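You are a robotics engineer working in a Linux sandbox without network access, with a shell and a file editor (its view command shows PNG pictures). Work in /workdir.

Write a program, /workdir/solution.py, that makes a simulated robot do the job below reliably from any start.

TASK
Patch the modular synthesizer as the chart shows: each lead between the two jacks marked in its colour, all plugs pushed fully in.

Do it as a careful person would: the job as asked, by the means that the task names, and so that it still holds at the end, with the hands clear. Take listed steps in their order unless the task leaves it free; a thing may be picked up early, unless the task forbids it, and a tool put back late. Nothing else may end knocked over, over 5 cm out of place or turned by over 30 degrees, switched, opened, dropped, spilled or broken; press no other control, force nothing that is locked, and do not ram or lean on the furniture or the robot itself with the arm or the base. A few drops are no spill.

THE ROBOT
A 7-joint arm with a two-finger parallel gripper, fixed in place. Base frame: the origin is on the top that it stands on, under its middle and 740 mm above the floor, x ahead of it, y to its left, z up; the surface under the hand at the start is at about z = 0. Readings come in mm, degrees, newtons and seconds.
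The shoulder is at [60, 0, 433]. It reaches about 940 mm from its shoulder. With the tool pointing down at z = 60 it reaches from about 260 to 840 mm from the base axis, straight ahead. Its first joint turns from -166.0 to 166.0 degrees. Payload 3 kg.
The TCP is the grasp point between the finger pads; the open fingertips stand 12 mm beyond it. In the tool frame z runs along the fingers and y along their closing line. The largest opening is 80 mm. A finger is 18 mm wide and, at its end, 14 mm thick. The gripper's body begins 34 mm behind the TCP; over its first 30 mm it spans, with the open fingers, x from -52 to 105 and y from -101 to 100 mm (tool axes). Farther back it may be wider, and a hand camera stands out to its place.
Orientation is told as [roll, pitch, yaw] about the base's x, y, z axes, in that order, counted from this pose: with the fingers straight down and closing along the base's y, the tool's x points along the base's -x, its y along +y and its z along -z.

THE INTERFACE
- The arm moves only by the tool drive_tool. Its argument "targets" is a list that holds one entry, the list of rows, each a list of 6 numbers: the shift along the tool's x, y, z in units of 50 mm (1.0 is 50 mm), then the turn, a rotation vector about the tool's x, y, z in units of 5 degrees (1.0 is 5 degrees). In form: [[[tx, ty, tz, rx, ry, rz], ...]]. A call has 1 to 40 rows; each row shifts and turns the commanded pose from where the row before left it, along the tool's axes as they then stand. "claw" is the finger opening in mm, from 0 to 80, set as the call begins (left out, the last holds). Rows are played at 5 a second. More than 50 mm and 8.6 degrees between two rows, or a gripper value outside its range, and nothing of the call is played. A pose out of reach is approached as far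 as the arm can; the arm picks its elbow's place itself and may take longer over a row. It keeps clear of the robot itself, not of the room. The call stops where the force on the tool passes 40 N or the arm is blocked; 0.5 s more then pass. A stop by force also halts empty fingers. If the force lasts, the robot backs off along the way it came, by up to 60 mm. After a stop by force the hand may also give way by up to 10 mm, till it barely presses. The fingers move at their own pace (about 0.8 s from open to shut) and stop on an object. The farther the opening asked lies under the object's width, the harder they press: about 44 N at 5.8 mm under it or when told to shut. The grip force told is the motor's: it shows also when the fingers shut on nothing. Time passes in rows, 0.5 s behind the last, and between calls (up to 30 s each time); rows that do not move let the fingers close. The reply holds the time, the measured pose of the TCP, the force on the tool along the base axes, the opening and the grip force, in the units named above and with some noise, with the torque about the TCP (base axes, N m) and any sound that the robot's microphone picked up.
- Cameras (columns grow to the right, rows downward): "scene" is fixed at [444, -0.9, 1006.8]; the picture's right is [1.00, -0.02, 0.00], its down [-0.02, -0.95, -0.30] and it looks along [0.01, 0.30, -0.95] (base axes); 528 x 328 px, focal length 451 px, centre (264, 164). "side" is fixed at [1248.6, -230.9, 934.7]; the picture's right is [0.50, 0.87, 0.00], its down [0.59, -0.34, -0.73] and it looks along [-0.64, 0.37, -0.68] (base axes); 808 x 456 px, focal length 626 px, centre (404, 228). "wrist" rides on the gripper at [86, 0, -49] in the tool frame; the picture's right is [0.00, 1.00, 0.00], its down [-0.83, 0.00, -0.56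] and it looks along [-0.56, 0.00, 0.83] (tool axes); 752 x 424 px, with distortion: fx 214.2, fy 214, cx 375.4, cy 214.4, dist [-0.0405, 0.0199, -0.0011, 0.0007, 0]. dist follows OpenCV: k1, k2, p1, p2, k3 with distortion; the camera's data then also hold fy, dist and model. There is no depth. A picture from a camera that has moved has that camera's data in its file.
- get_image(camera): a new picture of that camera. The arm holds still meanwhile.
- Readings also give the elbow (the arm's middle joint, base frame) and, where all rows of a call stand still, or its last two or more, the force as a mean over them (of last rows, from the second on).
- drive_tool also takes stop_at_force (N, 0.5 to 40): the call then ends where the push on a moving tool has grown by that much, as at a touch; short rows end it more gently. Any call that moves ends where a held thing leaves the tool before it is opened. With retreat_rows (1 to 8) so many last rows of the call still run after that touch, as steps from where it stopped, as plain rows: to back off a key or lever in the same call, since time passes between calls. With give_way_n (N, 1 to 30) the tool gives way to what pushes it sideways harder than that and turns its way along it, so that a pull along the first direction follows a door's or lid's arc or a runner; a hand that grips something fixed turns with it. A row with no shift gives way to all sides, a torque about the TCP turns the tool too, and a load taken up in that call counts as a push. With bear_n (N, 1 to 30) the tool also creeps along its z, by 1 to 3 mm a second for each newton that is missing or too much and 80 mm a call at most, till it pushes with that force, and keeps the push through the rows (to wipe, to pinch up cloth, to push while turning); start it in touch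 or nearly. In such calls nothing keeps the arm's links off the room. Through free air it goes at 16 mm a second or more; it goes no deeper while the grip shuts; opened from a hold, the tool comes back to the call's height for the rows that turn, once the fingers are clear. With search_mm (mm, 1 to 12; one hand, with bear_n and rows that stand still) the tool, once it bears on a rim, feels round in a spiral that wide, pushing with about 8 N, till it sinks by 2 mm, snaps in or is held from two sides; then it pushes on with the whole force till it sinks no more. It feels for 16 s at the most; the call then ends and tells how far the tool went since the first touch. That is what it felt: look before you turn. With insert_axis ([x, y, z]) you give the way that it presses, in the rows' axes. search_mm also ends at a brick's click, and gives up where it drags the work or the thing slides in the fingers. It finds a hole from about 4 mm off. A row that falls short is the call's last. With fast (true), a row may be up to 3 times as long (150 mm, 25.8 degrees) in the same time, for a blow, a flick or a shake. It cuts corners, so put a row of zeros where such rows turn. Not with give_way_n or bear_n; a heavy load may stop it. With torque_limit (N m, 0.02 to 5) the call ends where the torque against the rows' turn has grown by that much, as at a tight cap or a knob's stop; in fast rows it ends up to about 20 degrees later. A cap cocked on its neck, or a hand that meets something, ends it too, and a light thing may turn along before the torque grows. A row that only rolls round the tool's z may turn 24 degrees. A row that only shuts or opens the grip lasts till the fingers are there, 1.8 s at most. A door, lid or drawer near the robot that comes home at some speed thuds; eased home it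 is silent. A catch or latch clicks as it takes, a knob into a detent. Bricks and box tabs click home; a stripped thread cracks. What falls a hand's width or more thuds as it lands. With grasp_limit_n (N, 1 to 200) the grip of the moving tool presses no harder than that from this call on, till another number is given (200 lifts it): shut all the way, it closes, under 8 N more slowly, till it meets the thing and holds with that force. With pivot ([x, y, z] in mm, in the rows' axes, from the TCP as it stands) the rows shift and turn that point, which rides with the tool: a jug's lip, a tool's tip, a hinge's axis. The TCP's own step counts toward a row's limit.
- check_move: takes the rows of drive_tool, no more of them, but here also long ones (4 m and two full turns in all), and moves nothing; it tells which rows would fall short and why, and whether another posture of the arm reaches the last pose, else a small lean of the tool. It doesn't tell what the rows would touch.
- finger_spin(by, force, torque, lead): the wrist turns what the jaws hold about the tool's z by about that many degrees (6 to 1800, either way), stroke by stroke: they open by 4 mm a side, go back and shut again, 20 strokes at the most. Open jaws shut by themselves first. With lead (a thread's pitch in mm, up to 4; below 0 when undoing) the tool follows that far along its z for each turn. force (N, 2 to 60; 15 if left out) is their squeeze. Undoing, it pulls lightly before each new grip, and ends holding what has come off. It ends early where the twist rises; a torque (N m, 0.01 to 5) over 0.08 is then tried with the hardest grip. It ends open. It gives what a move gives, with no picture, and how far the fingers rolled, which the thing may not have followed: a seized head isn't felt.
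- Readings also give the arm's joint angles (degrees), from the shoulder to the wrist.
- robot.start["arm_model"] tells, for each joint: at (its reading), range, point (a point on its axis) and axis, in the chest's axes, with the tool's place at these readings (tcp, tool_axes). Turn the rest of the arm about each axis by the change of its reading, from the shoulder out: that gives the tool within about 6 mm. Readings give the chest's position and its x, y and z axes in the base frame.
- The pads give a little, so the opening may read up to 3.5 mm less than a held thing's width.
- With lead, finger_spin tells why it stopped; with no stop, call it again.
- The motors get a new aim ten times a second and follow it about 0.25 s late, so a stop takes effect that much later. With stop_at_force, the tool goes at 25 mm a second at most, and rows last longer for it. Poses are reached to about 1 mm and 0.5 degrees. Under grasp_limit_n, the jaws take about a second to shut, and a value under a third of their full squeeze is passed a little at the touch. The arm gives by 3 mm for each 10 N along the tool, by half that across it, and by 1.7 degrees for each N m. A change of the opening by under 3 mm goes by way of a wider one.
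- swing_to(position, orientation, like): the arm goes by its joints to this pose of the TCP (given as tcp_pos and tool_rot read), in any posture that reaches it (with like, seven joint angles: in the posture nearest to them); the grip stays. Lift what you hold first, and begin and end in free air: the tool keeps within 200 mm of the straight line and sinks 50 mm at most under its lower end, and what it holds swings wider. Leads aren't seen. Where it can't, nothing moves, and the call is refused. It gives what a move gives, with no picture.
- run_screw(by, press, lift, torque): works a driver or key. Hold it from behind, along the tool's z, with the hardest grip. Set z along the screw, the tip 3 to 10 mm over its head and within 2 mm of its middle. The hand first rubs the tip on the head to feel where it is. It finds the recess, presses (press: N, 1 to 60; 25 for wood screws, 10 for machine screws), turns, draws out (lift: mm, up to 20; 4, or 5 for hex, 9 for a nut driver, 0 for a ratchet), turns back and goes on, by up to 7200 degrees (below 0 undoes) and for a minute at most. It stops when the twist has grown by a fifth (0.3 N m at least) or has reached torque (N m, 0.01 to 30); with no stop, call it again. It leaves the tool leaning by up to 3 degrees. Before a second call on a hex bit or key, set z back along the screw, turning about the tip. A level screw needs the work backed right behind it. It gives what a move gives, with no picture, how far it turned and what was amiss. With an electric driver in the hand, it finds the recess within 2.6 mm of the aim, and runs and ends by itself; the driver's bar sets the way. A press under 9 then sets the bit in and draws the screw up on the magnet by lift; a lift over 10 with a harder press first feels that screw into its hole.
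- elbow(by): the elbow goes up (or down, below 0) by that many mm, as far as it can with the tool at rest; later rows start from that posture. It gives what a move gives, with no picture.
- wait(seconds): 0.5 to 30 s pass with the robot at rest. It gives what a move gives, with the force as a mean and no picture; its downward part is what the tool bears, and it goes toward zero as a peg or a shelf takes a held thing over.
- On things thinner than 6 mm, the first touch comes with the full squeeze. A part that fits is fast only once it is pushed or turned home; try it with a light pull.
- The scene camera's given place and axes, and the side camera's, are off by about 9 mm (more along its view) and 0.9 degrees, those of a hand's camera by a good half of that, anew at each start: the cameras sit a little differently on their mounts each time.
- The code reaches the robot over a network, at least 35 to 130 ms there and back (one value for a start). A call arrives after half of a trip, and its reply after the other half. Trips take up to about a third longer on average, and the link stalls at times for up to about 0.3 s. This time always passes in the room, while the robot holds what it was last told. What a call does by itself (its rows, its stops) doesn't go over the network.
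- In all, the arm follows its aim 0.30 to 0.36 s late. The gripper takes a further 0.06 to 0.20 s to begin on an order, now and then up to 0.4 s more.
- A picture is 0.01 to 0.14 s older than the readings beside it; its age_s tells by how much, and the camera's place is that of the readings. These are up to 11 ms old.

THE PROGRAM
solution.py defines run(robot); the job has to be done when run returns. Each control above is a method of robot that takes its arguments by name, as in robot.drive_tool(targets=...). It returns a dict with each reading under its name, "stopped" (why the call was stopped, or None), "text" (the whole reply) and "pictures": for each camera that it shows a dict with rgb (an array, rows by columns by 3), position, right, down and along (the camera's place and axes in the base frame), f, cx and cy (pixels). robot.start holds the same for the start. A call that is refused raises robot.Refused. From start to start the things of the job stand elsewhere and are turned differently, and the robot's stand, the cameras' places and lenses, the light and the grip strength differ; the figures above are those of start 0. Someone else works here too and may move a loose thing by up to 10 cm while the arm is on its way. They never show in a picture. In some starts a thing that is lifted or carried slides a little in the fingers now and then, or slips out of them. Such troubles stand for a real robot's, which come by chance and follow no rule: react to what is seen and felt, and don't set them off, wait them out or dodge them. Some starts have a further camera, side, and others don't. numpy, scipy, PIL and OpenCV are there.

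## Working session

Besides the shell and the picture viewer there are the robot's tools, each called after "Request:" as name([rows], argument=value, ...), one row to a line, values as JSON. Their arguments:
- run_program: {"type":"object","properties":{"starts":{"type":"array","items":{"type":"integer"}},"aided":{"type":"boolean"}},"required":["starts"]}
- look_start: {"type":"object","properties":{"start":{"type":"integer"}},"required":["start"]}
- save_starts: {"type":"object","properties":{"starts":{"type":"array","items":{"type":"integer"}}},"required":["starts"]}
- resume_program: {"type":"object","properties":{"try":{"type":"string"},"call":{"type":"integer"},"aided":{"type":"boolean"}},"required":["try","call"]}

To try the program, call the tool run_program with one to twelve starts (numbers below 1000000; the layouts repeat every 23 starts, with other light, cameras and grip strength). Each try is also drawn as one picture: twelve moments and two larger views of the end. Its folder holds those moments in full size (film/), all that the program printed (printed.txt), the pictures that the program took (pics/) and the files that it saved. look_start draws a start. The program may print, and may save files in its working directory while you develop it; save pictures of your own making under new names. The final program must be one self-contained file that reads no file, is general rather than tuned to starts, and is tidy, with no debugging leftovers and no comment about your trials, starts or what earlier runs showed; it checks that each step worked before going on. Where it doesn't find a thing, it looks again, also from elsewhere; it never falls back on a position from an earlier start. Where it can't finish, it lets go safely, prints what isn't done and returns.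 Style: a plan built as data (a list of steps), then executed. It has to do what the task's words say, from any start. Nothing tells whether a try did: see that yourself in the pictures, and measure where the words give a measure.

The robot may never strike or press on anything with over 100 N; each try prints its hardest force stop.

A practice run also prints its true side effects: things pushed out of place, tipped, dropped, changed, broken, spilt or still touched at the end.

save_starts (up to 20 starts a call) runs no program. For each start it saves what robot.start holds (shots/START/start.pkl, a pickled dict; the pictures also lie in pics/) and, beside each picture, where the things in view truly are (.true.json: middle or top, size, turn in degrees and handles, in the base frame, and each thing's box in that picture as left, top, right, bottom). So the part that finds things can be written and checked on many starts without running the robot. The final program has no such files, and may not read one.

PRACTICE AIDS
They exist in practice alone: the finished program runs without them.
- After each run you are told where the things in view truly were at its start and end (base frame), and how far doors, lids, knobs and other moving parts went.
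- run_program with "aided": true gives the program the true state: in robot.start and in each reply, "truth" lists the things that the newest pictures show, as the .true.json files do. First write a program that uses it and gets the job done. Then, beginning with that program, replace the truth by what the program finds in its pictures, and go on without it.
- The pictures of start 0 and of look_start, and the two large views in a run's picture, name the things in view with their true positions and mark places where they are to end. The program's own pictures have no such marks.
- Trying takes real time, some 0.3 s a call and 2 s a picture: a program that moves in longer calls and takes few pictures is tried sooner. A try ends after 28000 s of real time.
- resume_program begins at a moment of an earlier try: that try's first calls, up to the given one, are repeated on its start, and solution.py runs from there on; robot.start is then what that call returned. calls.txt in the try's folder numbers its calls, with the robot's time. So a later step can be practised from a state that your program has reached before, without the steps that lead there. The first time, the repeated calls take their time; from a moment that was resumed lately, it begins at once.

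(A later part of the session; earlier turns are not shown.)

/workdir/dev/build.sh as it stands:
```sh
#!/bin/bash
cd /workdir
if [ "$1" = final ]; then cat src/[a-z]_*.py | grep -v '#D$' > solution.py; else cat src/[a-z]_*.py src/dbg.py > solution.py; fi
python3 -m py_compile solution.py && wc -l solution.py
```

```bash
cd /workdir && dev/build.sh final && sed -n 1,560p solution.py
```

```text
2094 solution.py
"""Patches the modular synthesizer as its chart shows, with the wrist camera and by touch.

Lengths are in mm, angles in degrees, forces in newtons; places are in the base frame.
"""
from contextlib import suppress
from dataclasses import dataclass, replace
from functools import cached_property, partial
from itertools import combinations, permutations, product
from typing import Callable

import cv2
import numpy as np
from scipy import ndimage
from scipy.optimize import least_squares, minimize
from scipy.sparse.csgraph import dijkstra
from scipy.spatial import cKDTree
from scipy.spatial.transform import Rotation

UP = np.array([0.0, 0.0, 1.0])


class Trouble(Exception):
    """A step did not work out."""


class Lost(Trouble):
    """The synthesizer cannot be found, so the hand cannot safely work near it."""


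def first(results):
    """The first result that is not None."""
    return next(filter(None, results), None)


def toward(heading):
    """Level unit vector with this heading."""
    angle = np.radians(heading)
    return np.moveaxis(np.array([np.cos(angle), np.sin(angle), 0 * angle]), 0, -1)


def heading_of(vector):
    return float(np.degrees(np.arctan2(vector[1], vector[0])))


def wrapped(angle):
    return (angle + 180) % 360 - 180


def length(vector):
    return np.linalg.norm(vector, axis=-1)


def level(point, z=0.0):
    return np.array([point[0], point[1], z], float)


@dataclass(frozen=True)
class Frame:
    """Place of a thing on the table: x runs to its right and y to its back."""
    x: float
    y: float
    yaw: float
    z: float = 0.0

    @cached_property
    def axes(self):
        return np.array([toward(self.yaw), toward(self.yaw + 90), UP])

    def to_base(self, points):
        return np.asarray(points, float) @ self.axes + [self.x, self.y, self.z]

    def from_base(self, points):
        return (np.asarray(points, float) - [self.x, self.y, self.z]) @ self.axes.T


# ---------------------------------------------------------------- the arm

SHOULDER = np.array([60.0, 0.0, 433.0])
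UPPER_ARM, FOREARM, FOREARM_CROOK = 326.6, 392.8, 12.1
WRIST_BACK, WRIST_ASIDE, WRIST_BULGE, WRIST_RADIUS = 207.0, 88.0, 82.0, 72.0
WRIST_NEAR, WRIST_FAR = 240.0, 690.0        # easy distances of the wrist from the shoulder
LEAST_BEND = -27.0                          # of the wrist, a little short of the joint's stop
CAMERA_IN_TOOL = np.array([86.0, 0.0, -49.0])


def azimuth(point):
    return heading_of(point - SHOULDER)


def posture(at, along):
    """For a tool at this place that points this way: the wrist's distance from the shoulder, and its bend."""
    flange = at - WRIST_BACK * along - SHOULDER
    ahead, aside = (flange * along).sum(-1), length(np.cross(flange, along)) - WRIST_ASIDE
    stretch = np.hypot(ahead, aside)
    cos = (stretch ** 2 + FOREARM ** 2 - UPPER_ARM ** 2) / (2 * stretch * FOREARM)
    return stretch, np.degrees(np.arctan2(aside, ahead) - np.arccos(np.clip(cos, -1, 1))) - FOREARM_CROOK


def wrist_balls(at, along):
    """For a tool at this place that points this way: the middles of the wrist and of the bulge on its left."""
    flange = at - WRIST_BACK * along
    left = np.cross(along, SHOULDER - flange)
    left /= length(left)[..., None]
    middle = flange + WRIST_ASIDE * np.cross(left, along)
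    return np.array([middle, middle + WRIST_BULGE * left])


@dataclass(frozen=True, eq=False)
class Pose:
    """Tool pose: the camera's side faces `heading`, and `tilt` lifts that side."""
    at: np.ndarray
    heading: float
    tilt: float

    @cached_property
    def axes(self):
        ahead = toward(self.heading)
        cos, sin = np.cos(np.radians(self.tilt)), np.sin(np.radians(self.tilt))
        return np.column_stack([cos * ahead + sin * UP, toward(self.heading - 90), sin * ahead - cos * UP])

    @property
    def wrist(self):
        return wrist_balls(self.at, self.axes[:, 2])

    @cached_property
    def stretch(self):
        return posture(self.at, self.axes[:, 2])[0]

    @property
    def bend(self):
        return posture(self.at, self.axes[:, 2])[1]

    def shifted(self, by):
        return replace(self, at=self.at + by)

    def drawn_back(self, distance):
        return self.shifted(-distance * self.axes[:, 2])

    def to_base(self, point):
        return self.at + self.axes @ point

    def eased(self, near=WRIST_NEAR, far=WRIST_FAR):
        """This pose, moved toward or away from the robot until it is in easy reach."""
        pose, outward = self, toward(azimuth(self.at))
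        for _ in range(40):
            missing = np.clip(pose.stretch, near, far) - pose.stretch
            if abs(missing) < 0.5:
                break
            pose = pose.shifted(missing * outward)
        return pose

    def reaching_out(self):
        """This pose, moved away from the robot until the upper arm leans forward."""
        pose, outward = self, toward(azimuth(self.at))
        while length(pose.wrist[0] - SHOULDER - 120 * outward - 304 * UP) < FOREARM or pose.stretch < 270:
            pose = pose.shifted(5 * outward)
        return pose.eased()


def aimed(point, heading, tilt, by=(0.0, 0.0, 0.0)):
    """Pose that puts the tool's point `by` on `point`, the heading counted in the last joint's range."""
    at = point - Pose(point, heading, tilt).axes @ by
    least = azimuth(at) + 45
    return Pose(at, (heading - least) % 360 + least, tilt)


def between(start, end, part):
    return Pose(start.at + part * (end.at - start.at), start.heading + part * (end.heading - start.heading),
                start.tilt + part * (end.tilt - start.tilt))


def line(start, end, step=40.0):
    """Poses on the straight way from start to end."""
    turn = np.hypot(end.heading - start.heading, end.tilt - start.tilt)
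    count = int(max(length(end.at - start.at) / step, turn / 7)) + 1
    return [between(start, end, part) for part in np.arange(1, count + 1) / count]


def through(poses, step):
    """Poses on the straight ways from each of these to the next."""
    return [pose for start, end in zip(poses, poses[1:]) for pose in line(start, end, step)]


def curve(start, end, step=40.0):
    """Poses from start to end that go round the robot and stay in reach."""
    near = min(WRIST_NEAR, start.stretch, end.stretch)
    far = max(WRIST_FAR, start.stretch, end.stretch)
    here, there = (np.array([azimuth(p.at), length(level(p.at - SHOULDER)), p.at[2]]) for p in (start, end))
    poses = line(start, end, step)
    bent = []
    for index, pose in enumerate(poses, 1):
        angle, radius, z = here + (there - here) * index / len(poses)
        bent.append(replace(pose, at=level(SHOULDER, z) + radius * toward(angle)).eased(near, far))
    return bent


class Arm:
    """Drives the tool through poses and keeps the latest readings."""

    def __init__(self, robot):
        self.robot = robot
        self.snaps = 0              # plugs heard to snap in, less those heard to pop out
        self.read(robot.start)

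    def read(self, reply):
        at = np.array(reply["tcp_pos"], float)
        self.axes = Rotation.from_euler("xyz", reply["tool_rot"], degrees=True).as_matrix() * [-1, 1, -1]
        self.joints = reply["joint angles"]
        rough = azimuth(at) + 180 - self.joints[6]
        heading = rough + wrapped(heading_of(self.axes[:, 1]) + 90 - rough)
        self.pose = Pose(at, heading, heading_of([-self.axes[2, 2], self.axes[2, 0]]))
        self.opening = reply["grip_width"]
        self.force = np.array(reply.get("mean force", reply["wrist_force"]), float)
        self.stopped = reply.get("stopped")
        heard = str(reply.get("heard", ""))
        self.snaps += heard.count("snap") - heard.count("pop")

    def order(self, control, **arguments):
        try:
            self.read(control(**arguments))
        except self.robot.Refused as refusal:
            raise Trouble(f"the robot refused a move ({refusal})") from None

    def rows(self, poses, shift=48.0, turn=8.3):
        rows, at, axes = [], self.pose.at, self.axes
        for pose in poses:
            spin = Rotation.from_matrix(axes.T @ pose.axes).as_rotvec(degrees=True)
            count = int(max(length(pose.at - at) / shift, length(spin) / turn)) + 1
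            for _ in range(count):
                rows.append(np.r_[(pose.at - at) @ axes / 50, spin / 5] / count)
                axes = axes @ Rotation.from_rotvec(spin / count, degrees=True).as_matrix()
            at = pose.at
        return np.array(rows).tolist()

    def reaches(self, poses):
        """Whether the arm can follow these poses from where it stands."""
        poses = poses[::-(len(poses) // 40 + 1)][::-1]
        try:
            return not self.robot.check_move(targets=[self.rows(poses, 1000, 170)]).get("would fall short")
        except self.robot.Refused:
            return False

    def follow(self, poses, rest=0, **options):
        """Goes through the poses; False if something stopped the tool on the way."""
        rows = self.rows(poses) + [[0.0] * 6] * rest
        for done in range(0, len(rows), 40):
            self.order(self.robot.drive_tool, targets=[rows[done:done + 40]], **options)
            if self.stopped:
                return False
        if length(self.pose.at - poses[-1].at) > 12:
            raise Trouble("the arm fell short of a pose")
        return True

    def go(self, pose, step=40.0, **options):
        return self.follow(line(self.pose, pose, step), **options)

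    def grip(self, opening):
        self.order(self.robot.drive_tool, targets=[[[0.0] * 6] * 5], claw=opening)

    def is_twisted(self):
        return abs(self.joints[0]) > 145 or abs(self.joints[2]) > 70 or abs(self.joints[4]) > 80

    def swing(self, goal):
        """Goes to a pose by the joints, in short stages, so that the elbow ends on top and the forearm untwisted.

        Returns whether it got there.
        """
        angle, start, joints = azimuth(goal.at), self.pose, np.array(self.joints)
        change = np.array([angle, 5, 0, 140, 0, goal.bend, angle + 180 - goal.heading]) - joints
        for part in np.linspace(0, 1, int(abs(change).max() / 45) + 2)[1:]:
            pose = between(start, goal, part).eased(min(start.stretch, WRIST_NEAR))
            turn = Rotation.from_matrix(pose.axes * [-1, 1, -1]).as_euler("xyz", degrees=True)
            try:
                self.read(self.robot.swing_to(position=pose.at.tolist(), orientation=turn.tolist(),
                                              like=(joints + part * change).tolist()))
            except self.robot.Refused:
                return False
            if self.stopped:
                raise Trouble(f"the hand was stopped on its way ({self.stopped})")
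        return True


# ---------------------------------------------------------------- the hand and its camera

COLOURS = ["yellow", "blue", "red", "green"]
HUES = [(46, 9, 0.73), (220, 14, 0.62), (-2, 12, 0.66), (132, 22, 0.51)]      # hue, its spread, saturation
DARK = 24.0             # pixels below this brightness show no sure colour


def hand_boxes(opening):
    """The hand as boxes in tool axes (x from, to, y from, to, z from, to), the fingers first."""
    gap = opening / 2
    return np.array([
        [-9.5, 9.5, gap, gap + 14, -10, 12], [-9.5, 9.5, -gap - 14, -gap, -10, 12],
        [-10.5, 10.5, gap + 5, gap + 26, -36, -10], [-10.5, 10.5, -gap - 26, -gap - 5, -36, -10],
        [-22, 22, -101, 101, -55, -35], [-30, 30, -101, 101, -105, -55], [-52, -30, -18, 18, -85, -45],
        [72, 111, -16, 16, -88, -48], [30, 80, -6, 6, -105, -70], [-45, 45, -45, 45, -160, -105],
        [-36, 36, -98, -45, -150, -105], [-12, 12, 45, 100, -135, -105], [-48, 48, -48, 48, -290, -160]])


def corners_of(box):
    return np.array([[x, y, z] for x in box[:2] for y in box[2:4] for z in box[4:]], float)


class Picture:
    """A picture of the wrist camera. `mount` corrects its given data: shift, turn, focal length, centre."""

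    def __init__(self, shot, opening, mount):
        self.shot, self.opening = shot, opening
        self.rgb = shot["rgb"].astype(np.float32)
        self.given = Rotation.from_matrix(np.column_stack([shot["right"], shot["down"], shot["along"]]))
        self.correct(mount)

    def correct(self, mount):
        self.eye = np.array(self.shot["position"]) + self.given.apply(mount[:3])
        self.axes = (self.given * Rotation.from_rotvec(mount[3:6], degrees=True)).as_matrix()
        self.focal = np.array([self.shot["f"], self.shot.get("fy", self.shot["f"])]) * (1 + mount[6] / 100)
        self.centre = np.array([self.shot["cx"], self.shot["cy"]]) - 0.5 + mount[7:9]

    def distorted(self, flat):
        k1, k2, p1, p2, k3 = self.shot.get("dist", np.zeros(5))
        x, y = flat[..., 0], flat[..., 1]
        r2 = np.minimum(x * x + y * y, 5)
        gain = 1 + r2 * (k1 + r2 * (k2 + r2 * k3))
        return np.stack([x * gain + 2 * p1 * x * y + p2 * (r2 + 2 * x * x),
                         y * gain + 2 * p2 * x * y + p1 * (r2 + 2 * y * y)], -1)

    def project(self, points):
        seen = (points - self.eye) @ self.axes
        flat = np.where(seen[..., 2:] > 1, seen[..., :2] / np.maximum(seen[..., 2:], 1), 4)
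        return self.distorted(np.clip(flat, -4, 4)) * self.focal + self.centre

    def rays(self, pixels):
        flat = bent = (pixels - self.centre) / self.focal
        for _ in range(12):
            flat = flat + 0.6 * (bent - self.distorted(flat))
        rays = flat @ self.axes.T[:2] + self.axes[:, 2]
        return rays / length(rays)[..., None]

    def on_plane(self, pixels, point, normal=UP):
        rays = self.rays(pixels)
        return self.eye + rays * ((point - self.eye) @ normal / (rays @ normal))[..., None]

    def sample(self, image, points):
        """Values of an image of this picture's size at the points, and which of the points show."""
        pixels = self.project(points).astype(np.float32)
        shape = pixels.shape[:-1]
        pixels = pixels.reshape(shape[0], -1, 2)
        values = cv2.remap(image, pixels, None, cv2.INTER_LINEAR).reshape(shape + image.shape[2:])
        return values, cv2.remap(self.beside_hand, pixels, None, cv2.INTER_NEAREST).reshape(shape) > 0

    def outside(self, solids):
        """Mask of the pixels that none of these solids covers; each is the hull of its points."""
        mask = np.ones(self.rgb.shape[:2], np.uint8)
        for points in solids:
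            points = points[(points - self.eye) @ self.axes[:, 2] > 10]
            if len(points):
                cv2.fillConvexPoly(mask, cv2.convexHull(np.rint(self.project(points)).astype(np.int32)), 0)
        return mask

    @cached_property
    def beside_hand(self):
        """Mask of the pixels that the hand does not cover."""
        to_camera = np.array([[0, 1, 0], [-0.829, 0, -0.559], [-0.559, 0, 0.829]])
        boxes = [(corners_of(box) - CAMERA_IN_TOOL) @ to_camera.T for box in hand_boxes(self.opening)[:4]]
        mask = self.outside(self.shot["position"] + self.given.apply(np.vstack(boxes[side::2])) for side in (0, 1))
        mask[int(self.centre[1] + 0.75 * self.focal[1]):] = 0
        return cv2.erode(mask, np.ones((5, 5)), borderValue=0)

    @cached_property
    def balanced(self):
        """The picture without its colour cast."""
        pixels = np.log(self.rgb[::4, ::4].reshape(-1, 3) + 1)
        tints = (pixels - pixels.mean(1, keepdims=True))[pixels.mean(1) >= np.percentile(pixels.mean(1), 40)]
        cast = np.zeros(3)
        for width in (0.15, 0.1, 0.05, 0.03):
            cast = np.average(tints, 0, np.exp(-(length(tints - cast) / width) ** 2) + 1e-9)
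        return self.rgb / np.exp(cast).astype(np.float32)

    @cached_property
    def smooth(self):
        return cv2.GaussianBlur(self.balanced, None, 2)

    @cached_property
    def saturation(self):
        return cv2.cvtColor(self.smooth, cv2.COLOR_RGB2HSV)[..., 1]

    @cached_property
    def cover(self):
        """For each pixel and each lead's colour, the share of the pixel that has this colour."""
        hue, saturation, value = cv2.split(cv2.cvtColor(cv2.GaussianBlur(self.balanced, None, 0.6), cv2.COLOR_RGB2HSV))
        return np.dstack([np.clip((saturation / full - 0.2) / 0.6, 0, 1) * np.clip(2 * value / DARK - 1, 0, 1)
                          * np.clip(3 - 2.2 * abs(wrapped(hue - middle)) / spread, 0, 1)
                          for middle, spread, full in HUES])


# ---------------------------------------------------------------- the synthesizer and the chart

PANEL_Z = 53.0
MODULE_WIDTH, MODULE_HALF_HEIGHT = 70.0, 64.25
MODULE_COLOURS = np.array([[195, 182, 160], [50, 50, 52], [165, 175, 185], [95, 65, 125]])
JACKS = np.array([[35 * (i - 3.5), -46] for i in range(8)] + [[70 * (i - 1.5), -12] for i in range(4)])


@dataclass(frozen=True)
class Face:
    """A plane that shows the four modules: the panel itself, or its drawing on the chart."""
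    middle: tuple
    slope: float
    scale: float

    def axes(self, frame):
        return Rotation.from_euler("x", self.slope, degrees=True).as_matrix().T @ frame.axes

    def to_base(self, frame, spots):
        return frame.to_base(self.middle) + self.scale * spots @ self.axes(frame)[:2]

    def from_pixels(self, frame, picture, pixels):
        middle, axes = frame.to_base(self.middle), self.axes(frame)
        return (picture.on_plane(pixels, middle, axes[2]) - middle) @ axes[:2].T / self.scale


PANEL = Face((0, 0, PANEL_Z), 0, 1)
DRAWING = Face((0, -5, 164), 60, 1.32)


def likeness(face, frame, pictures):
    """How well the modules' colours show there, in the picture that shows them best (1 at most)."""
    across, up = np.meshgrid(np.linspace(-133, 133, 20), np.linspace(-58, 58, 7))
    spots = np.stack([across.ravel(), up.ravel()], -1)
    colours = np.log(MODULE_COLOURS[(spots[:, 0] // MODULE_WIDTH).astype(int) + 2])
    scores = [0.0]
    for picture in pictures:
        seen, shows = picture.sample(picture.smooth, face.to_base(frame, spots))
        if shows.mean() > 0.6:
            pair = [c[shows] - c[shows].mean(0) for c in (np.log(seen + 5), colours)]
            pair = [(c - 0.6 * c.mean(1, keepdims=True)).ravel() for c in pair]
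            scores.append(pair[0] @ pair[1] / (length(pair[0]) * length(pair[1]) + 0.3) * shows.mean() ** 0.3)
    return max(scores)


def find_face(face, pictures):
    """Rough frame of the thing that bears this face, from its purple module; None if it isn't seen."""
    purple_spot = np.array([1.5 * MODULE_WIDTH, 0])
    guesses = []
    for picture in pictures:
        red, green, blue = np.moveaxis(np.log(picture.smooth + 5), -1, 0)
        purple = ndimage.binary_closing((red - green > 0.08) & (blue - green > 0.3), iterations=3)
        _, _, stats, middles = cv2.connectedComponentsWithStats(purple.astype(np.uint8))
        for pixel in middles[1:][stats[1:, cv2.CC_STAT_AREA] > 250]:
            point = picture.on_plane(pixel, face.middle[2] * UP)
            for yaw in range(-180, 180, 6):
                x, y, _ = point - face.to_base(Frame(0, 0, yaw), purple_spot)
                guesses.append((likeness(face, Frame(x, y, yaw), [picture]), (x, y, yaw), picture))
    fits = [minimize(lambda v: -likeness(face, Frame(*v), [picture]), start, method="Nelder-Mead",
                     options=dict(initial_simplex=start + np.vstack([np.zeros(3), np.diag([10, 10, 4])]),
                                  xatol=0.5, fatol=0.005))
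            for _, start, picture in sorted(guesses, key=lambda guess: -guess[0])[:6]]
    best = min(fits, key=lambda fit: fit.fun, default=None)
    return Frame(*best.x) if best and best.fun < -0.7 else None


def module_edges(face):
    """Points on the modules' borders, and for each the direction in which it gets lighter."""
    upright = ((-2, 1), (-1, -1), (0, 1), (1, -1))[face is DRAWING:]
    edges = [((x * MODULE_WIDTH, y), (way, 0)) for x, way in upright for y in np.linspace(-56, 56, 11)]
    modules, way = ((-1.5, 0.5, 1.5), -1) if face is PANEL else ((-0.5, 1.5), 1)
    edges += [((module * MODULE_WIDTH + x, side * MODULE_HALF_HEIGHT), (0, side * way))
              for module in modules for side in (-1, 1) for x in (-30, -23, -16, -9, 9, 16, 23, 30)]
    return np.array(edges, float).swapaxes(0, 1)


def find_edges(face, frame, picture, reach):
    """Which border points show within `reach` of their expected place, and their true pixels."""
    spots, ways = module_edges(face)
    steps = np.arange(-reach - 3, reach + 3.1, 0.25)
    grid = (spots[:, None, None] + steps[:, None, None] * ways[:, None, None]
            + np.linspace(-3, 3, 5)[:, None] * ways[:, None, None, ::-1])
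    grey, shows = picture.sample(picture.rgb.mean(2), face.to_base(frame, grid))
    grey = grey.mean(2)
    rise = ndimage.gaussian_filter1d(grey, max(3, reach / 2), order=1)[:, 12:-12] / (grey.mean(1)[:, None] + 5)
    peak = rise.argmax(1)
    found = np.flatnonzero(shows.all((1, 2)) & (peak > 0) & (peak < rise.shape[1] - 1) & (rise.max(1) > 0.02))
    before, top, after = (rise[found, peak[found] + step] for step in (-1, 0, 1))
    offsets = steps[12 + peak[found]] + 0.125 * (before - after) / (before - 2 * top + after - 1e-9)
    return found, picture.project(face.to_base(frame, spots[found] + offsets[:, None] * ways[found]))


def fit_face(face, frame, pictures, mount=None, reaches=(10, 4, 2), rise=0.01, least=0.45):
    """Fits the frame, and the camera's mount if given, to the modules' borders.

    `rise` is how far the frame's height may well be off. Returns the frame and the mount. The frame is
    None unless the `least` share of the upright borders in view, and of the front ones, agrees with it.
    """
    def misfits(values):
        parts = []
        for picture, (found, pixels) in zip(pictures, edges):
            if mount is not None:
                picture.correct(values[5:])
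            seen = face.from_pixels(Frame(*values[:4]), picture, pixels)
            parts.append(((seen - spots[found]) * ways[found]).sum(1) - values[4])
        return np.concatenate(parts)

    spots, ways = module_edges(face)
    values = np.r_[frame.x, frame.y, frame.yaw, 0, 0, [] if mount is None else mount]
    spread = np.array([rise, 0.5, 15, 15, 20, 1.5, 1.5, 1.5, 0.5, 1.5, 1.5])[:len(values) - 3]
    for picture in pictures if mount is not None else ():
        picture.correct(mount)
    for reach in reaches:
        edges = [find_edges(face, Frame(*values[:4]), picture, reach) for picture in pictures]
        values = least_squares(lambda v: np.r_[misfits(v) * 10 / reach, v[3:] / spread], values,
                               loss="soft_l1" if reach > 4 else "cauchy", f_scale=1.5).x
    frame = Frame(*values[:4])
    points = face.to_base(frame, spots)
    weights = np.array([picture.sample(picture.rgb, points)[1] / length(points - picture.eye) ** 2
                        for picture in pictures])
    agrees = np.zeros(weights.size)
    agrees[np.concatenate([index * len(spots) + found for index, (found, _) in enumerate(edges)])] = (
        abs(misfits(values)) < reaches[-1] / 2)
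    agrees = agrees.reshape(weights.shape)
    share = min(np.average(agrees[:, kind], None, weights[:, kind] + 1e-12) * (agrees[:, kind].sum() >= 6)
                for kind in (ways[:, 0] != 0, spots[:, 1] == -MODULE_HALF_HEIGHT))
    return frame if share > least else None, values[5:]


def fit_mount(frame, pictures):
    """The panel's frame and the camera's mount, fitted from several first guesses; None if no fit is close."""
    for shift in sorted(product((0, -14, 14), repeat=3), key=length):
        fitted, mount = fit_face(PANEL, frame, pictures, np.r_[shift, np.zeros(6)], (14, 8, 4, 2), least=0.8)
        if fitted and abs(mount[6:]).max() < 3:
            return fitted, mount
    return None


def locate_face(face, pictures, reaches=(12, 5, 2), **leeway):
    """Frame of the thing that bears this face, wherever it is in the pictures; None if they don't tell."""
    rough = find_face(face, pictures)
    return rough and fit_face(face, rough, pictures, reaches=reaches, **leeway)[0]


# ---------------------------------------------------------------- plugs

TIP_LENGTH, BODY_LENGTH, BODY_RADIUS, CORD_RADIUS = 15.0, 25.0, 4.75, 2.0
PLUG_PARTS = np.array([[0, BODY_LENGTH, BODY_RADIUS], [10, 34, 3.2], [10, 60, CORD_RADIUS]])  # from, to, radius
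CORD_LENGTH = 380.0


@dataclass(frozen=True, eq=False)
class Plug:
    """A plug: its shoulder, where the coloured body ends and the metal begins, and the way it points."""
    shoulder: np.ndarray
    way: np.ndarray

    @property
    def heading(self):
        return heading_of(self.way)

    @property
    def pitch(self):
        return float(np.degrees(np.arcsin(self.way[2])))
```

```bash
cd /workdir && sed -n 561,1000p solution.py
```

```text
    def behind(self, distance):
        return self.shoulder - np.multiply.outer(distance, self.way)

    def settled(self):
        """A lying plug as the fingers will find it: flat if it seems nearly so, else pressed half way down."""
        pitch = np.radians(0 if -3.5 < self.pitch < 7 else 0.55 * self.pitch)
        way = np.cos(pitch) * toward(self.heading) + np.sin(pitch) * UP
        return Plug(self.behind(8) + 8 * way, way)

    def in_tool(self, pose):
        return Plug((self.shoulder - pose.at) @ pose.axes, self.way @ pose.axes)

    def in_base(self, pose):
        return Plug(pose.to_base(self.shoulder), pose.axes @ self.way)

    def passing(self, eye, rays):
        """Where rays pass the axis: how far behind the shoulder, how near, at what sine and cosine."""
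        to_eye, cos = eye - self.shoulder, rays @ self.way
        sin = np.sqrt(np.maximum(1 - cos ** 2, 1e-4))
        behind = (cos * (rays @ to_eye) - to_eye @ self.way) / sin ** 2
        return behind, abs(rays @ np.cross(self.way, to_eye)) / sin, sin, abs(cos)

    def depth_in_outline(self, eye, rays):
        """How far inside the outline of the coloured parts each ray runs (below 0: outside)."""
        behind, near, sin, cos = self.passing(eye, rays)
        front, back, radius = PLUG_PARTS.T[..., None]
        ends = np.minimum(behind - front, back - behind) * sin + np.sqrt(np.maximum(radius ** 2 - near ** 2, 0)) * cos
        return np.minimum(radius - near, ends).max(0)


def fit_plug(pictures, colour, guess, shifts, turns):
    """Fits a plug's outline to the pictures.

    `shifts` and `turns` are the vectors by which it may well differ from the guess; four times that is the most.
    Returns the plug and how well it matches, from 0 to 1.
    """
    shifts, turns = np.reshape(shifts, (-1, 3)), np.reshape(turns, (-1, 3))

    def varied(values):
        values = 4 * np.tanh(values / 4)
        way = Rotation.from_rotvec(values[len(shifts):-2] @ turns, degrees=True).apply(guess.way)
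        return Plug(guess.behind(15) + values[:len(shifts)] @ shifts + 15 * way, way)

    def patch(picture, plug, margin):
        outline = corners_of(np.tile([-1, 1], 3) * (BODY_RADIUS + margin))
        box = picture.outside([np.vstack([plug.behind(end) + outline for end in (0, 35)])])
        rows, columns = np.nonzero(picture.beside_hand > box)
        rays = picture.rays(np.column_stack([columns, rows]).astype(float))
        cover = picture.cover[rows, columns]
        keep = ((plug.depth_in_outline(picture.eye, rays) > -margin) & (plug.passing(picture.eye, rays)[0] < 36)
                & (cover.sum(1) - cover[:, colour] < 0.4) & (picture.rgb[rows, columns].max(1) > DARK))
        return picture, rays[keep], cover[keep, colour]

    def drawn(values):
        plug = varied(values)
        depths = [plug.depth_in_outline(picture.eye, rays) * picture.focal[0] / length(picture.eye - guess.shoulder)
                  for picture, rays, _ in patches]
        return 0.5 + 0.5 * np.tanh((np.concatenate(depths) + 0.3 * values[-2]) / blur / np.exp(0.3 * values[-1]))

    values = np.zeros(len(shifts) + len(turns) + 2)
    for margin, blur in ((7, 2.0), (3, 1.0)):
        patches = [patch(picture, varied(values), margin) for picture in pictures]
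        seen = np.concatenate([cover for _, _, cover in patches])
        if len(seen) < 30:
            return guess, 0.0
        values = least_squares(lambda v: np.r_[(drawn(v) - seen) * 3, v * 0.7], values, loss="soft_l1",
                               max_nfev=30).x
    model = drawn(values)
    return varied(values), np.minimum(model, seen).sum() / max(np.maximum(model, seen).sum(), 10)


# ---------------------------------------------------------------- the table and what is on it

def surface(box, spacing=6):
    """Points on the top and the sides of a box."""
    ticks = [np.linspace(low, high, int((high - low) / spacing) + 2) for low, high in np.reshape(box, (3, 2))]
    points = np.stack(np.meshgrid(*ticks), -1).reshape(-1, 3)
    return points[np.isin(points[:, 0], box[:2]) | np.isin(points[:, 1], box[2:4]) | (points[:, 2] == box[5])]


CASE = [surface((-141, 141, -69.5, 69.5, 0, PANEL_Z)),
        surface((-154, -141, -74, 74, 0, PANEL_Z)), surface((141, 154, -74, 74, 0, PANEL_Z))]
CASE_CORNER = np.array([154.0, 71.0, PANEL_Z])
KNOBS = surface((-131, 131, 37, 53, PANEL_Z, 68))
STAND = surface((-195, 145, -120, 220, 70, 100), 8)         # the plate that the robot is bolted to
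POST = surface((-180, -110, 135, 205, 100, 700), 20)
ARCH_Z = 240.0                                              # the fingers pass over all patched cords at this height
STANDING_PLUG = np.vstack([surface((-4, 4, -4, 4, 0, 25), 8), surface((-2, 2, -2, 2, 25, 35), 8)])
BOARD = np.array([[x, -98 + 0.577 * z, z] for x in np.linspace(-210, 210, 36) for z in np.linspace(0, 265, 26)])


class TableMap:
    """The table from above, a cell to the millimetre, with the share of each cell that each lead covers."""
    LOW, HIGH = np.array([-560, -440]), np.array([600, 320])

    def __init__(self, frame):
        self.frame = frame
        columns, rows = np.meshgrid(*(np.arange(size) for size in self.HIGH - self.LOW))
        self.points = self.point_of(np.dstack([rows, columns]))
        self.cover = np.zeros(rows.shape + (len(COLOURS),), np.float32)
        self.inland = np.zeros(rows.shape)
        self.clutter = np.zeros((0, 3))

    def point_of(self, cells):
        return self.frame.to_base(np.insert(cells[..., ::-1] + self.LOW, 2, 0, axis=-1))

    def at(self, layer, points):
        cells = self.frame.from_base(points)[..., 1::-1] - self.LOW[::-1]
        return ndimage.map_coordinates(layer, np.moveaxis(np.atleast_2d(cells), -1, 0), order=1)

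    def add_leads(self, pictures, synth, solids):
        """Draws the leads anew wherever the pictures show the table or the panel; broad patches are no leads."""
        on_synth = (abs(synth.from_base(self.points)[..., :2]) < (152, 68)).all(2)
        points = self.points + np.where(on_synth, PANEL_Z + 3.5, 3.5)[..., None] * UP
        total = np.zeros(on_synth.shape + (len(COLOURS) + 1,), np.float32)
        weights = np.zeros(on_synth.shape, np.float32)
        for picture in pictures:
            beside_solids = cv2.erode(picture.outside(solids), np.ones((3, 3)))
            values, shows = picture.sample(np.dstack([picture.cover, picture.saturation, beside_solids]), points)
            sight = picture.eye - points
            weight = (200 * sight[..., 2] / length(sight) ** 2) ** 6 * shows * (on_synth | (values[..., -1] > 0.9))
            total += weight[..., None] * values[..., :-1]
            weights += weight
        seen = weights > 3e-4
        cover, saturation = np.dsplit(total / np.maximum(weights, 3e-4)[..., None], [-1])
        broad = cv2.dilate(cv2.erode(cv2.GaussianBlur(cover, None, 2), np.ones((25, 25))), np.ones((41, 41)))
        tinted = cv2.dilate(cv2.erode(saturation[..., 0] * ~on_synth, np.ones((41, 41))), np.ones((61, 61))) > 0.25
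        self.cover[seen] = (cover * (cover > 2.2 * broad) * ~tinted[..., None])[seen]

    def expect(self, colour, track):
        """Draws a lead along the track where it has been put, until pictures show better."""
        layer = np.zeros(self.inland.shape, np.float32)
        cv2.polylines(layer, [(self.frame.from_base(track)[:, :2] - self.LOW).astype(np.int32)], False, 1, 4)
        self.cover[..., colour] = layer

    def add_clutter(self, pictures, solids):
        """Finds how far the table goes, and the room that other things on it take up."""
        voxels = self.points[::8, ::8, None] + np.arange(4, 170, 12)[:, None] * UP
        views, solid, plain = np.zeros((3,) + voxels.shape[:3])
        for picture in pictures:
            thick = cv2.morphologyEx(picture.saturation, cv2.MORPH_OPEN, np.ones((11, 11)))
            beside_solids = cv2.erode(picture.outside(solids), np.ones((9, 9)))
            values, shows = picture.sample(np.dstack([thick, beside_solids]), voxels)
            shows &= values[..., 1] > 0.9
            views += shows
            solid += shows & (values[..., 0] > 0.18)
            plain += shows & (values[..., 0] < 0.11)
        grey = plain[..., 0] > 0.8 * np.maximum(views[..., 0], 2)
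        labels, count = ndimage.label(ndimage.binary_opening(grey, iterations=3))
        if not count:
            raise Trouble("the table is not to be seen")
        table = ndimage.binary_fill_holes(labels == 1 + np.bincount(labels.ravel())[1:].argmax())
        self.inland = 8 * np.kron(ndimage.distance_transform_edt(np.pad(table, 1))[1:-1, 1:-1], np.ones((8, 8)))
        behind_edge = table.astype(np.uint8)
        behind_edge[len(table) // 2:] = 1
        cv2.fillConvexPoly(behind_edge, cv2.convexHull(cv2.findNonZero(behind_edge)), 1)
        taken = np.cumprod((views > 0) & (solid == views), 2) * cv2.erode(behind_edge, np.ones((7, 7)))[..., None] > 0
        self.clutter = voxels[taken & ndimage.binary_opening(taken[..., 1], np.ones((3, 3)))[..., None]] + 8 * UP

    def lead(self, colour):
        """Points that a lead covers."""
        layer = self.cover[..., colour]
        labels, count = ndimage.label(layer > 0.3, np.ones((3, 3)))
        return self.point_of(np.argwhere(np.bincount(labels[layer > 0.58], minlength=count + 1)[labels] > 20))

    def plugs(self, colour):
        """Rough places of the plugs of one colour, the likeliest first."""
        layer = self.cover[..., colour]
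        thick = np.argwhere(cv2.GaussianBlur(layer, None, 3)[::2, ::2] > 0.6) * 2
        if not len(thick):
            return []
        middles = self.point_of(thick[::len(thick) // 1000 + 1])
        ways = np.array([toward(heading) for heading in range(0, 360, 8)])

        def mean(along, across):
            spots = [step * ways + side * np.cross(UP, ways) for step in along for side in across]
            return self.at(layer, middles[:, None, None] + np.array(spots)).mean(1)

        scores = (mean((-9, -4, 1, 6, 10), (-3.2, 0, 3.2)) - 0.7 * mean((15, 18, 22), (-3, 0, 3))
                  - 0.7 * mean((-9, 0, 9), (-7.5, 7.5)) + 0.3 * mean((-16, -20, -24), (0,))
                  - 0.3 * mean((-20, -24), (-5, 5)))
        plugs = []
        while scores.max() > 0.7 and len(plugs) < 5:
            middle, way = np.unravel_index(scores.argmax(), scores.shape)
            plugs.append(Plug(middles[middle] + ways[way] * BODY_LENGTH / 2, ways[way]))
            apart = middles - middles[middle]
            scores[(abs(apart @ ways[way]) < 25) & (length(np.cross(apart, ways[way])) < 8)] = 0
        return plugs

    def cord(self, colour, spacing=12):
        """Places where one cord runs alone and fairly straight, each with its heading."""
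        points = self.lead(colour)
        places = []
        for point in points[np.unique(points // spacing, axis=0, return_index=True)[1]]:
            point = points[length(points - point) < 8].mean(0)
            spread, axes = np.linalg.eigh(np.cov(points[length(points - point) < 13, :2].T, bias=True))
            if spread[0] < 5.5 and spread[1] > 42:
                places.append((point, heading_of(axes[:, 1])))
        return places

    def overlap(self, upper, lower):
        """How much of the one lead lies across a break in the other."""
        points = self.lead(upper)
        ways = np.array([toward(heading) for heading in range(0, 180, 10)])
        around = points[:, None, None] + np.multiply.outer([-12, -8, 8, 12], ways)
        return int((self.at(self.cover[..., lower], around).min(1).max(1, initial=0) > 0.4).sum())


def along_lead(points, start, hop):
    """The points of a lead, thinned out, and how far along the cord each is from `start`."""
    points = np.vstack([start, np.unique(np.rint(points / 3), axis=0) * 3])
    tree = cKDTree(points)
    return points, dijkstra(tree.sparse_distance_matrix(tree, hop), indices=0)


def lack(amount, wanted):
    return np.maximum(np.subtract(wanted, amount), 0)


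def arcs(headings, bends, spans):
    """Level arcs from the origin, as 21 points each, that start with these headings and bend by so much."""
    steps = toward(headings[:, None] + np.outer(bends, np.linspace(0, 1, 20))) * np.reshape(spans, (-1, 1, 1)) / 20
    return np.insert(steps.cumsum(1), 0, 0, axis=1)


@dataclass(frozen=True, eq=False)
class Catch:
    """The spot, in the synthesizer's frame, at which a cord runs under the case."""
    spot: np.ndarray
    past_corner: float = 0.0        # how far along the edge the cord is best drawn, for it to slip off a corner
    may_jam: bool = False           # beside the corner's cheek

    @property
    def outward(self):
        beyond = level(self.spot - np.clip(self.spot, -CASE_CORNER + 1, CASE_CORNER - 1))
        return beyond / length(beyond)


class Bench:
    """What is known of the workplace, and what follows from it for the hand."""

    def __init__(self):
        self.synth = self.chart = self.table = None
        self.home = None            # where the synthesizer stood at first
        self.patch = {}             # colour: the two jacks that the chart marks
        self.plugged = set()        # jacks that hold their plug
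        self.snapped = set()        # jacks in which the plug has been heard to snap home
        self.tried = []             # colour and place of each plug that has been put down

    def update(self):
        self.solids = [self.synth.to_base(part) for part in CASE] + [STAND]
        if self.chart:
            self.solids.append(self.chart.to_base(BOARD))
        self.solids += [self.jack(jack) + STANDING_PLUG for jack in self.plugged]
        self.cloud = np.vstack(self.solids + [self.synth.to_base(KNOBS), POST, self.table.clutter])
        self.obstacles, self.footprints = cKDTree(self.cloud), cKDTree(self.cloud[:, :2])

    def jack(self, jack):
        return PANEL.to_base(self.synth, JACKS[jack])

    def open_jacks(self, colour):
        return [jack for jack in self.patch[colour] if jack not in self.plugged]

    def anchor(self, colour):
        """The jack that holds an end of this lead, or None."""
        return next((jack for jack in self.patch[colour] if jack in self.plugged), None)

    @property
    def front(self):
        return self.synth.yaw - 90

    @property
    def open_place(self):
        return self.synth.to_base((100, -220, 0))

    def has_moved(self, shift, turn):
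        """Whether the synthesizer stands farther than this from where it stood at first."""
        synth, home = self.synth, self.home
        return np.hypot(synth.x - home.x, synth.y - home.y) > shift or abs(wrapped(synth.yaw - home.yaw)) > turn

    def off_case(self, points):
        """Distance of points from the case, seen from above."""
        return length(np.maximum(abs(self.synth.from_base(points)) - CASE_CORNER, 0)[..., :2])

    def floor(self, point):
        """Height of what the fingers meet when they come down from this point."""
        return PANEL_Z if self.off_case(point) <= (15 if point[2] > PANEL_Z + 3 else 0) else 0.0

    def shows(self, picture, points):
        """Whether the picture shows all these points on the table or on the panel."""
        solids = self.solids[len(CASE):] if points[0, 2] > PANEL_Z else self.solids
        return np.all(picture.sample(picture.outside(solids), points))

    def clearance(self, pose, opening):
        """Least distance of the hand from anything but the table and the loose leads."""
        points = (self.cloud - pose.at) @ pose.axes
        wrist = self.obstacles.query(pose.wrist)[0].min() - WRIST_RADIUS
        points = points[(abs(points - (30, 0, -140)) < (110, 130, 180)).all(1)]
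        boxes = hand_boxes(opening)[:, None]
        gaps = np.maximum(boxes[..., ::2] - points, points - boxes[..., 1::2])
        return (length(np.maximum(gaps, 0)) + np.minimum(gaps.max(2), 0)).min(initial=min(wrist, 28))

    def is_clear(self, poses, opening, margin):
        return all(self.clearance(pose, opening) > margin for pose in poses)

    def crosses_cords(self, poses):
        """Whether the fingers would run through the cords that arch over the panel."""
        points = self.synth.from_base([pose.at for pose in poses])
        points = points[(abs(points - (0, 35, 0)) < (170, 75, ARCH_Z)).all(1)]
        return bool(self.plugged) and len(points) > 1 and length(level(points[-1] - points[0])) > 60

    def raised_clear(self, pose, opening, margin):
        """This pose, lifted until the hand has room."""
        while self.clearance(pose, opening) < margin and pose.at[2] < 500:
            pose = pose.shifted(5 * UP)
        return pose

    def overreach(self, pose):
        """How far the hand and the wrist get behind the chart, where there may be a wall."""
        balls = np.vstack([pose.wrist, pose.at, pose.to_base(CAMERA_IN_TOOL)])
        return max(self.chart.from_base(balls)[:, 1].max(), 0) if self.chart else 0

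    def catch(self, colour, start):
        """Where a wholly loose lead, followed from `start` on, runs under the case; None if it nowhere does."""
        points, distances = along_lead(self.table.lead(colour), level(start), 17)
        points = points[np.minimum(distances, 1000 + length(points - start)).argsort()]
        gaps, last_joined = self.off_case(points), np.isfinite(distances).sum() - 1
        touching = 1 + np.flatnonzero(((gaps > 0) & (gaps < 7))[1:])
        if self.anchor(colour) is not None or not len(touching):
            return None
        index = touching[np.cumprod(length(np.diff(points[touching], axis=0)) < 12).sum()]
        if 0 < last_joined < index and 0 < gaps[last_joined] < 30:
            index = last_joined
        before = points[abs(length(points[:index] - points[index]) - 40).argmin()]
        cuts_corner = self.off_case(points[index] + 65 * toward(heading_of(points[index] - before))) > 0
        spot = np.clip(self.synth.from_base(points[index]), -CASE_CORNER - 6, CASE_CORNER + 6)
        to_corner = length((abs(spot) - CASE_CORNER)[:2])
        return Catch(spot, 60 + to_corner, not cuts_corner) if to_corner < (32 if cuts_corner else 18) else Catch(spot)

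    def catch_along(self, start, pull):
        """Where on the case's sides a taut cord runs to, from the way it pulls at `start`."""
        sides = surface((-158, 158, -75, 75, 0, PANEL_Z))
        sides = sides[sides[:, 2] < PANEL_Z]
        ways = self.synth.to_base(sides) - start
        return Catch(level(sides[(ways @ pull / length(ways)).argmax()]))

    def places_aloft(self, cords, colour):
        """Places on a lead, as traced in space, from a loose end on."""
        cord, anchor = cords[colour], self.anchor(colour)
        root = min(cord, key=UP.dot, default=UP) if anchor is None else self.jack(anchor) + 20 * UP
        points, distances = along_lead(cord, root, 17)
        last = np.nan_to_num(distances, posinf=0).argmax()
        distances = np.where(np.isfinite(distances), distances, distances[last] + 40 + length(points - points[last]))
        places = []
        for index in sorted(np.unique(points // 12, axis=0, return_index=True)[1], key=lambda index: -distances[index]):
            near = length(points - points[index]) < 13
            point = points[near].mean(0)
            heading = heading_of(distances[near] @ (points[near] - point))
            if distances[index] > np.clip(distances.max() - 40, 90, 150) and near.sum() > 9:
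                places.append((point, heading, Plug(point, toward(heading))))
        return places

    def other_leads(self, colour):
        loose = [other for other in self.patch if other != colour and self.open_jacks(other)]
        return cKDTree(np.vstack([self.table.lead(other)[::5] for other in loose] + [SHOULDER]))

    def litter(self, grasp):
        """Area of the leads under and between the open fingers, but for the piece they are to take."""
        pose, half = grasp.pose, grasp.opening / 2 + 15
        x, y = np.meshgrid(np.arange(-11, 13), np.arange(-half, half + 0.5))
        spots = level(pose.at) + np.outer(x, toward(pose.heading)) + np.outer(y, toward(pose.heading + 90))
        covered = np.array([self.table.at(self.table.cover[..., colour], spots) > 0.5
                            for colour in range(len(COLOURS))])
        if grasp.opening:
            covered[grasp.colour] &= abs((spots - pose.at) @ toward(grasp.heading + 90)) > 8.5
        return covered.sum()

    def awkwardness(self, spots, ways, colour, short=20):
        """How hard a plug would be to pick up at these places, or up to so far short of them; 0 is best."""
        likely = spots - np.multiply.outer(np.linspace(0, short, 4), ways)
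        costs = (lack(self.footprints.query(spots[:, :2])[0], 130)
                 + 2 * lack(self.table.at(self.table.inland, spots), 70)
                 + lack(self.footprints.query((spots - 90 * ways)[:, :2])[0], 80)
                 + 2 * lack(self.other_leads(colour).query(likely)[0].min(0), 40 + short / 3))
        costs += sum(lack(length(spots - place), 70) for tried, place in self.tried if tried == colour and short > 20)
        for turn in (-25, 25):
            along = (Rotation.from_euler("z", turn, degrees=True).apply(ways) - UP) / np.sqrt(2)
            stretch, bend = posture(spots + 15 * UP, along)
            room = self.obstacles.query(wrist_balls(likely[2] - 20 * ways + 15 * UP, along))[0].min(0) - WRIST_RADIUS
            costs += 0.5 * (lack(stretch, 255) + lack(670, stretch) + lack(room, 10)) + lack(bend, LEAST_BEND + 5)
        return costs

    def track_from(self, colour, jack, longest):
        """The arc from a jack to the best place, before the case, for the loose plug of the lead in it."""
        turns, bends, spans = np.array(list(product(range(-90, 91, 6), (0, -45, 45, -90, 90),
                                                    range(longest, 199, -20)))).T
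        tracks = level(self.jack(jack)) + arcs(self.front + turns, bends, spans)
        costs = (self.awkwardness(tracks[:, -1], toward(self.front + turns + 0.8 * bends), colour, 100)
                 + lack(-self.synth.from_base(tracks[:, -1])[:, 1], 150)
                 + 0.4 * (longest - spans) + 0.1 * abs(turns) + 0.25 * abs(bends))
        return tracks[costs.argmin()]

    def track_for(self, colour):
        """The arc on the table along which a hanging lead is best laid out."""
        headings, bends = np.array(list(product(range(0, 360, 20), (-170, -110, -55, 0, 55, 110, 170)))).T
        shapes = arcs(headings, bends, CORD_LENGTH + 20)
        ends = self.synth.to_base([(x, y, 0) for x in range(-200, 321, 40) for y in range(-330, -179, 30)])
        tracks = np.vstack(ends[:, None, None] + shapes - shapes[:, -1:])
        some, ways = tracks[:, ::2], tracks[:, -1] - tracks[:, -5]
        costs = (2 * lack(self.table.at(self.table.inland, some), 70) + 2 * lack(self.off_case(some), 90)
                 + lack(length((some - SHOULDER)[..., :2]), 300) + lack(700, length((some - SHOULDER)[..., :2]))).max(1)
        best = costs.argsort()[:600]
        costs = (costs[best] + self.awkwardness(tracks[best, -1], ways[best] / length(ways[best])[:, None], colour, 50)
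                 + 2 * lack(self.footprints.query(some[best, :, :2])[0], 70).max(1)
                 + lack(self.other_leads(colour).query(some[best])[0], 60).mean(1))
        return tracks[best[costs.argmin()]]


# ---------------------------------------------------------------- getting about and taking hold

LEAN = 44.0             # a plug picked up with the tool leaning so stands upright when the tool leans the other way
HOLD_BEHIND = 20.5      # how far behind its shoulder a plug is held for plugging in
PULL_PLACES = (37, 22, 15, 7)   # and for a hard pull: best by its sleeve, so that its body stops it from slipping


@dataclass(frozen=True, eq=False)
class Grasp:
    """A way to take hold of a lead, by a plug or, if that is None, by the cord."""
    colour: int
    pose: Pose
    opening: float
    heading: float          # of the lead at that place, toward its loose end
    plug: Plug = None

    @property
    def flip(self):
        """The hand's heading less the lead's, once the fingers have shut."""
        return 180 if abs(wrapped(self.pose.heading - self.heading)) > 90 else 0
```

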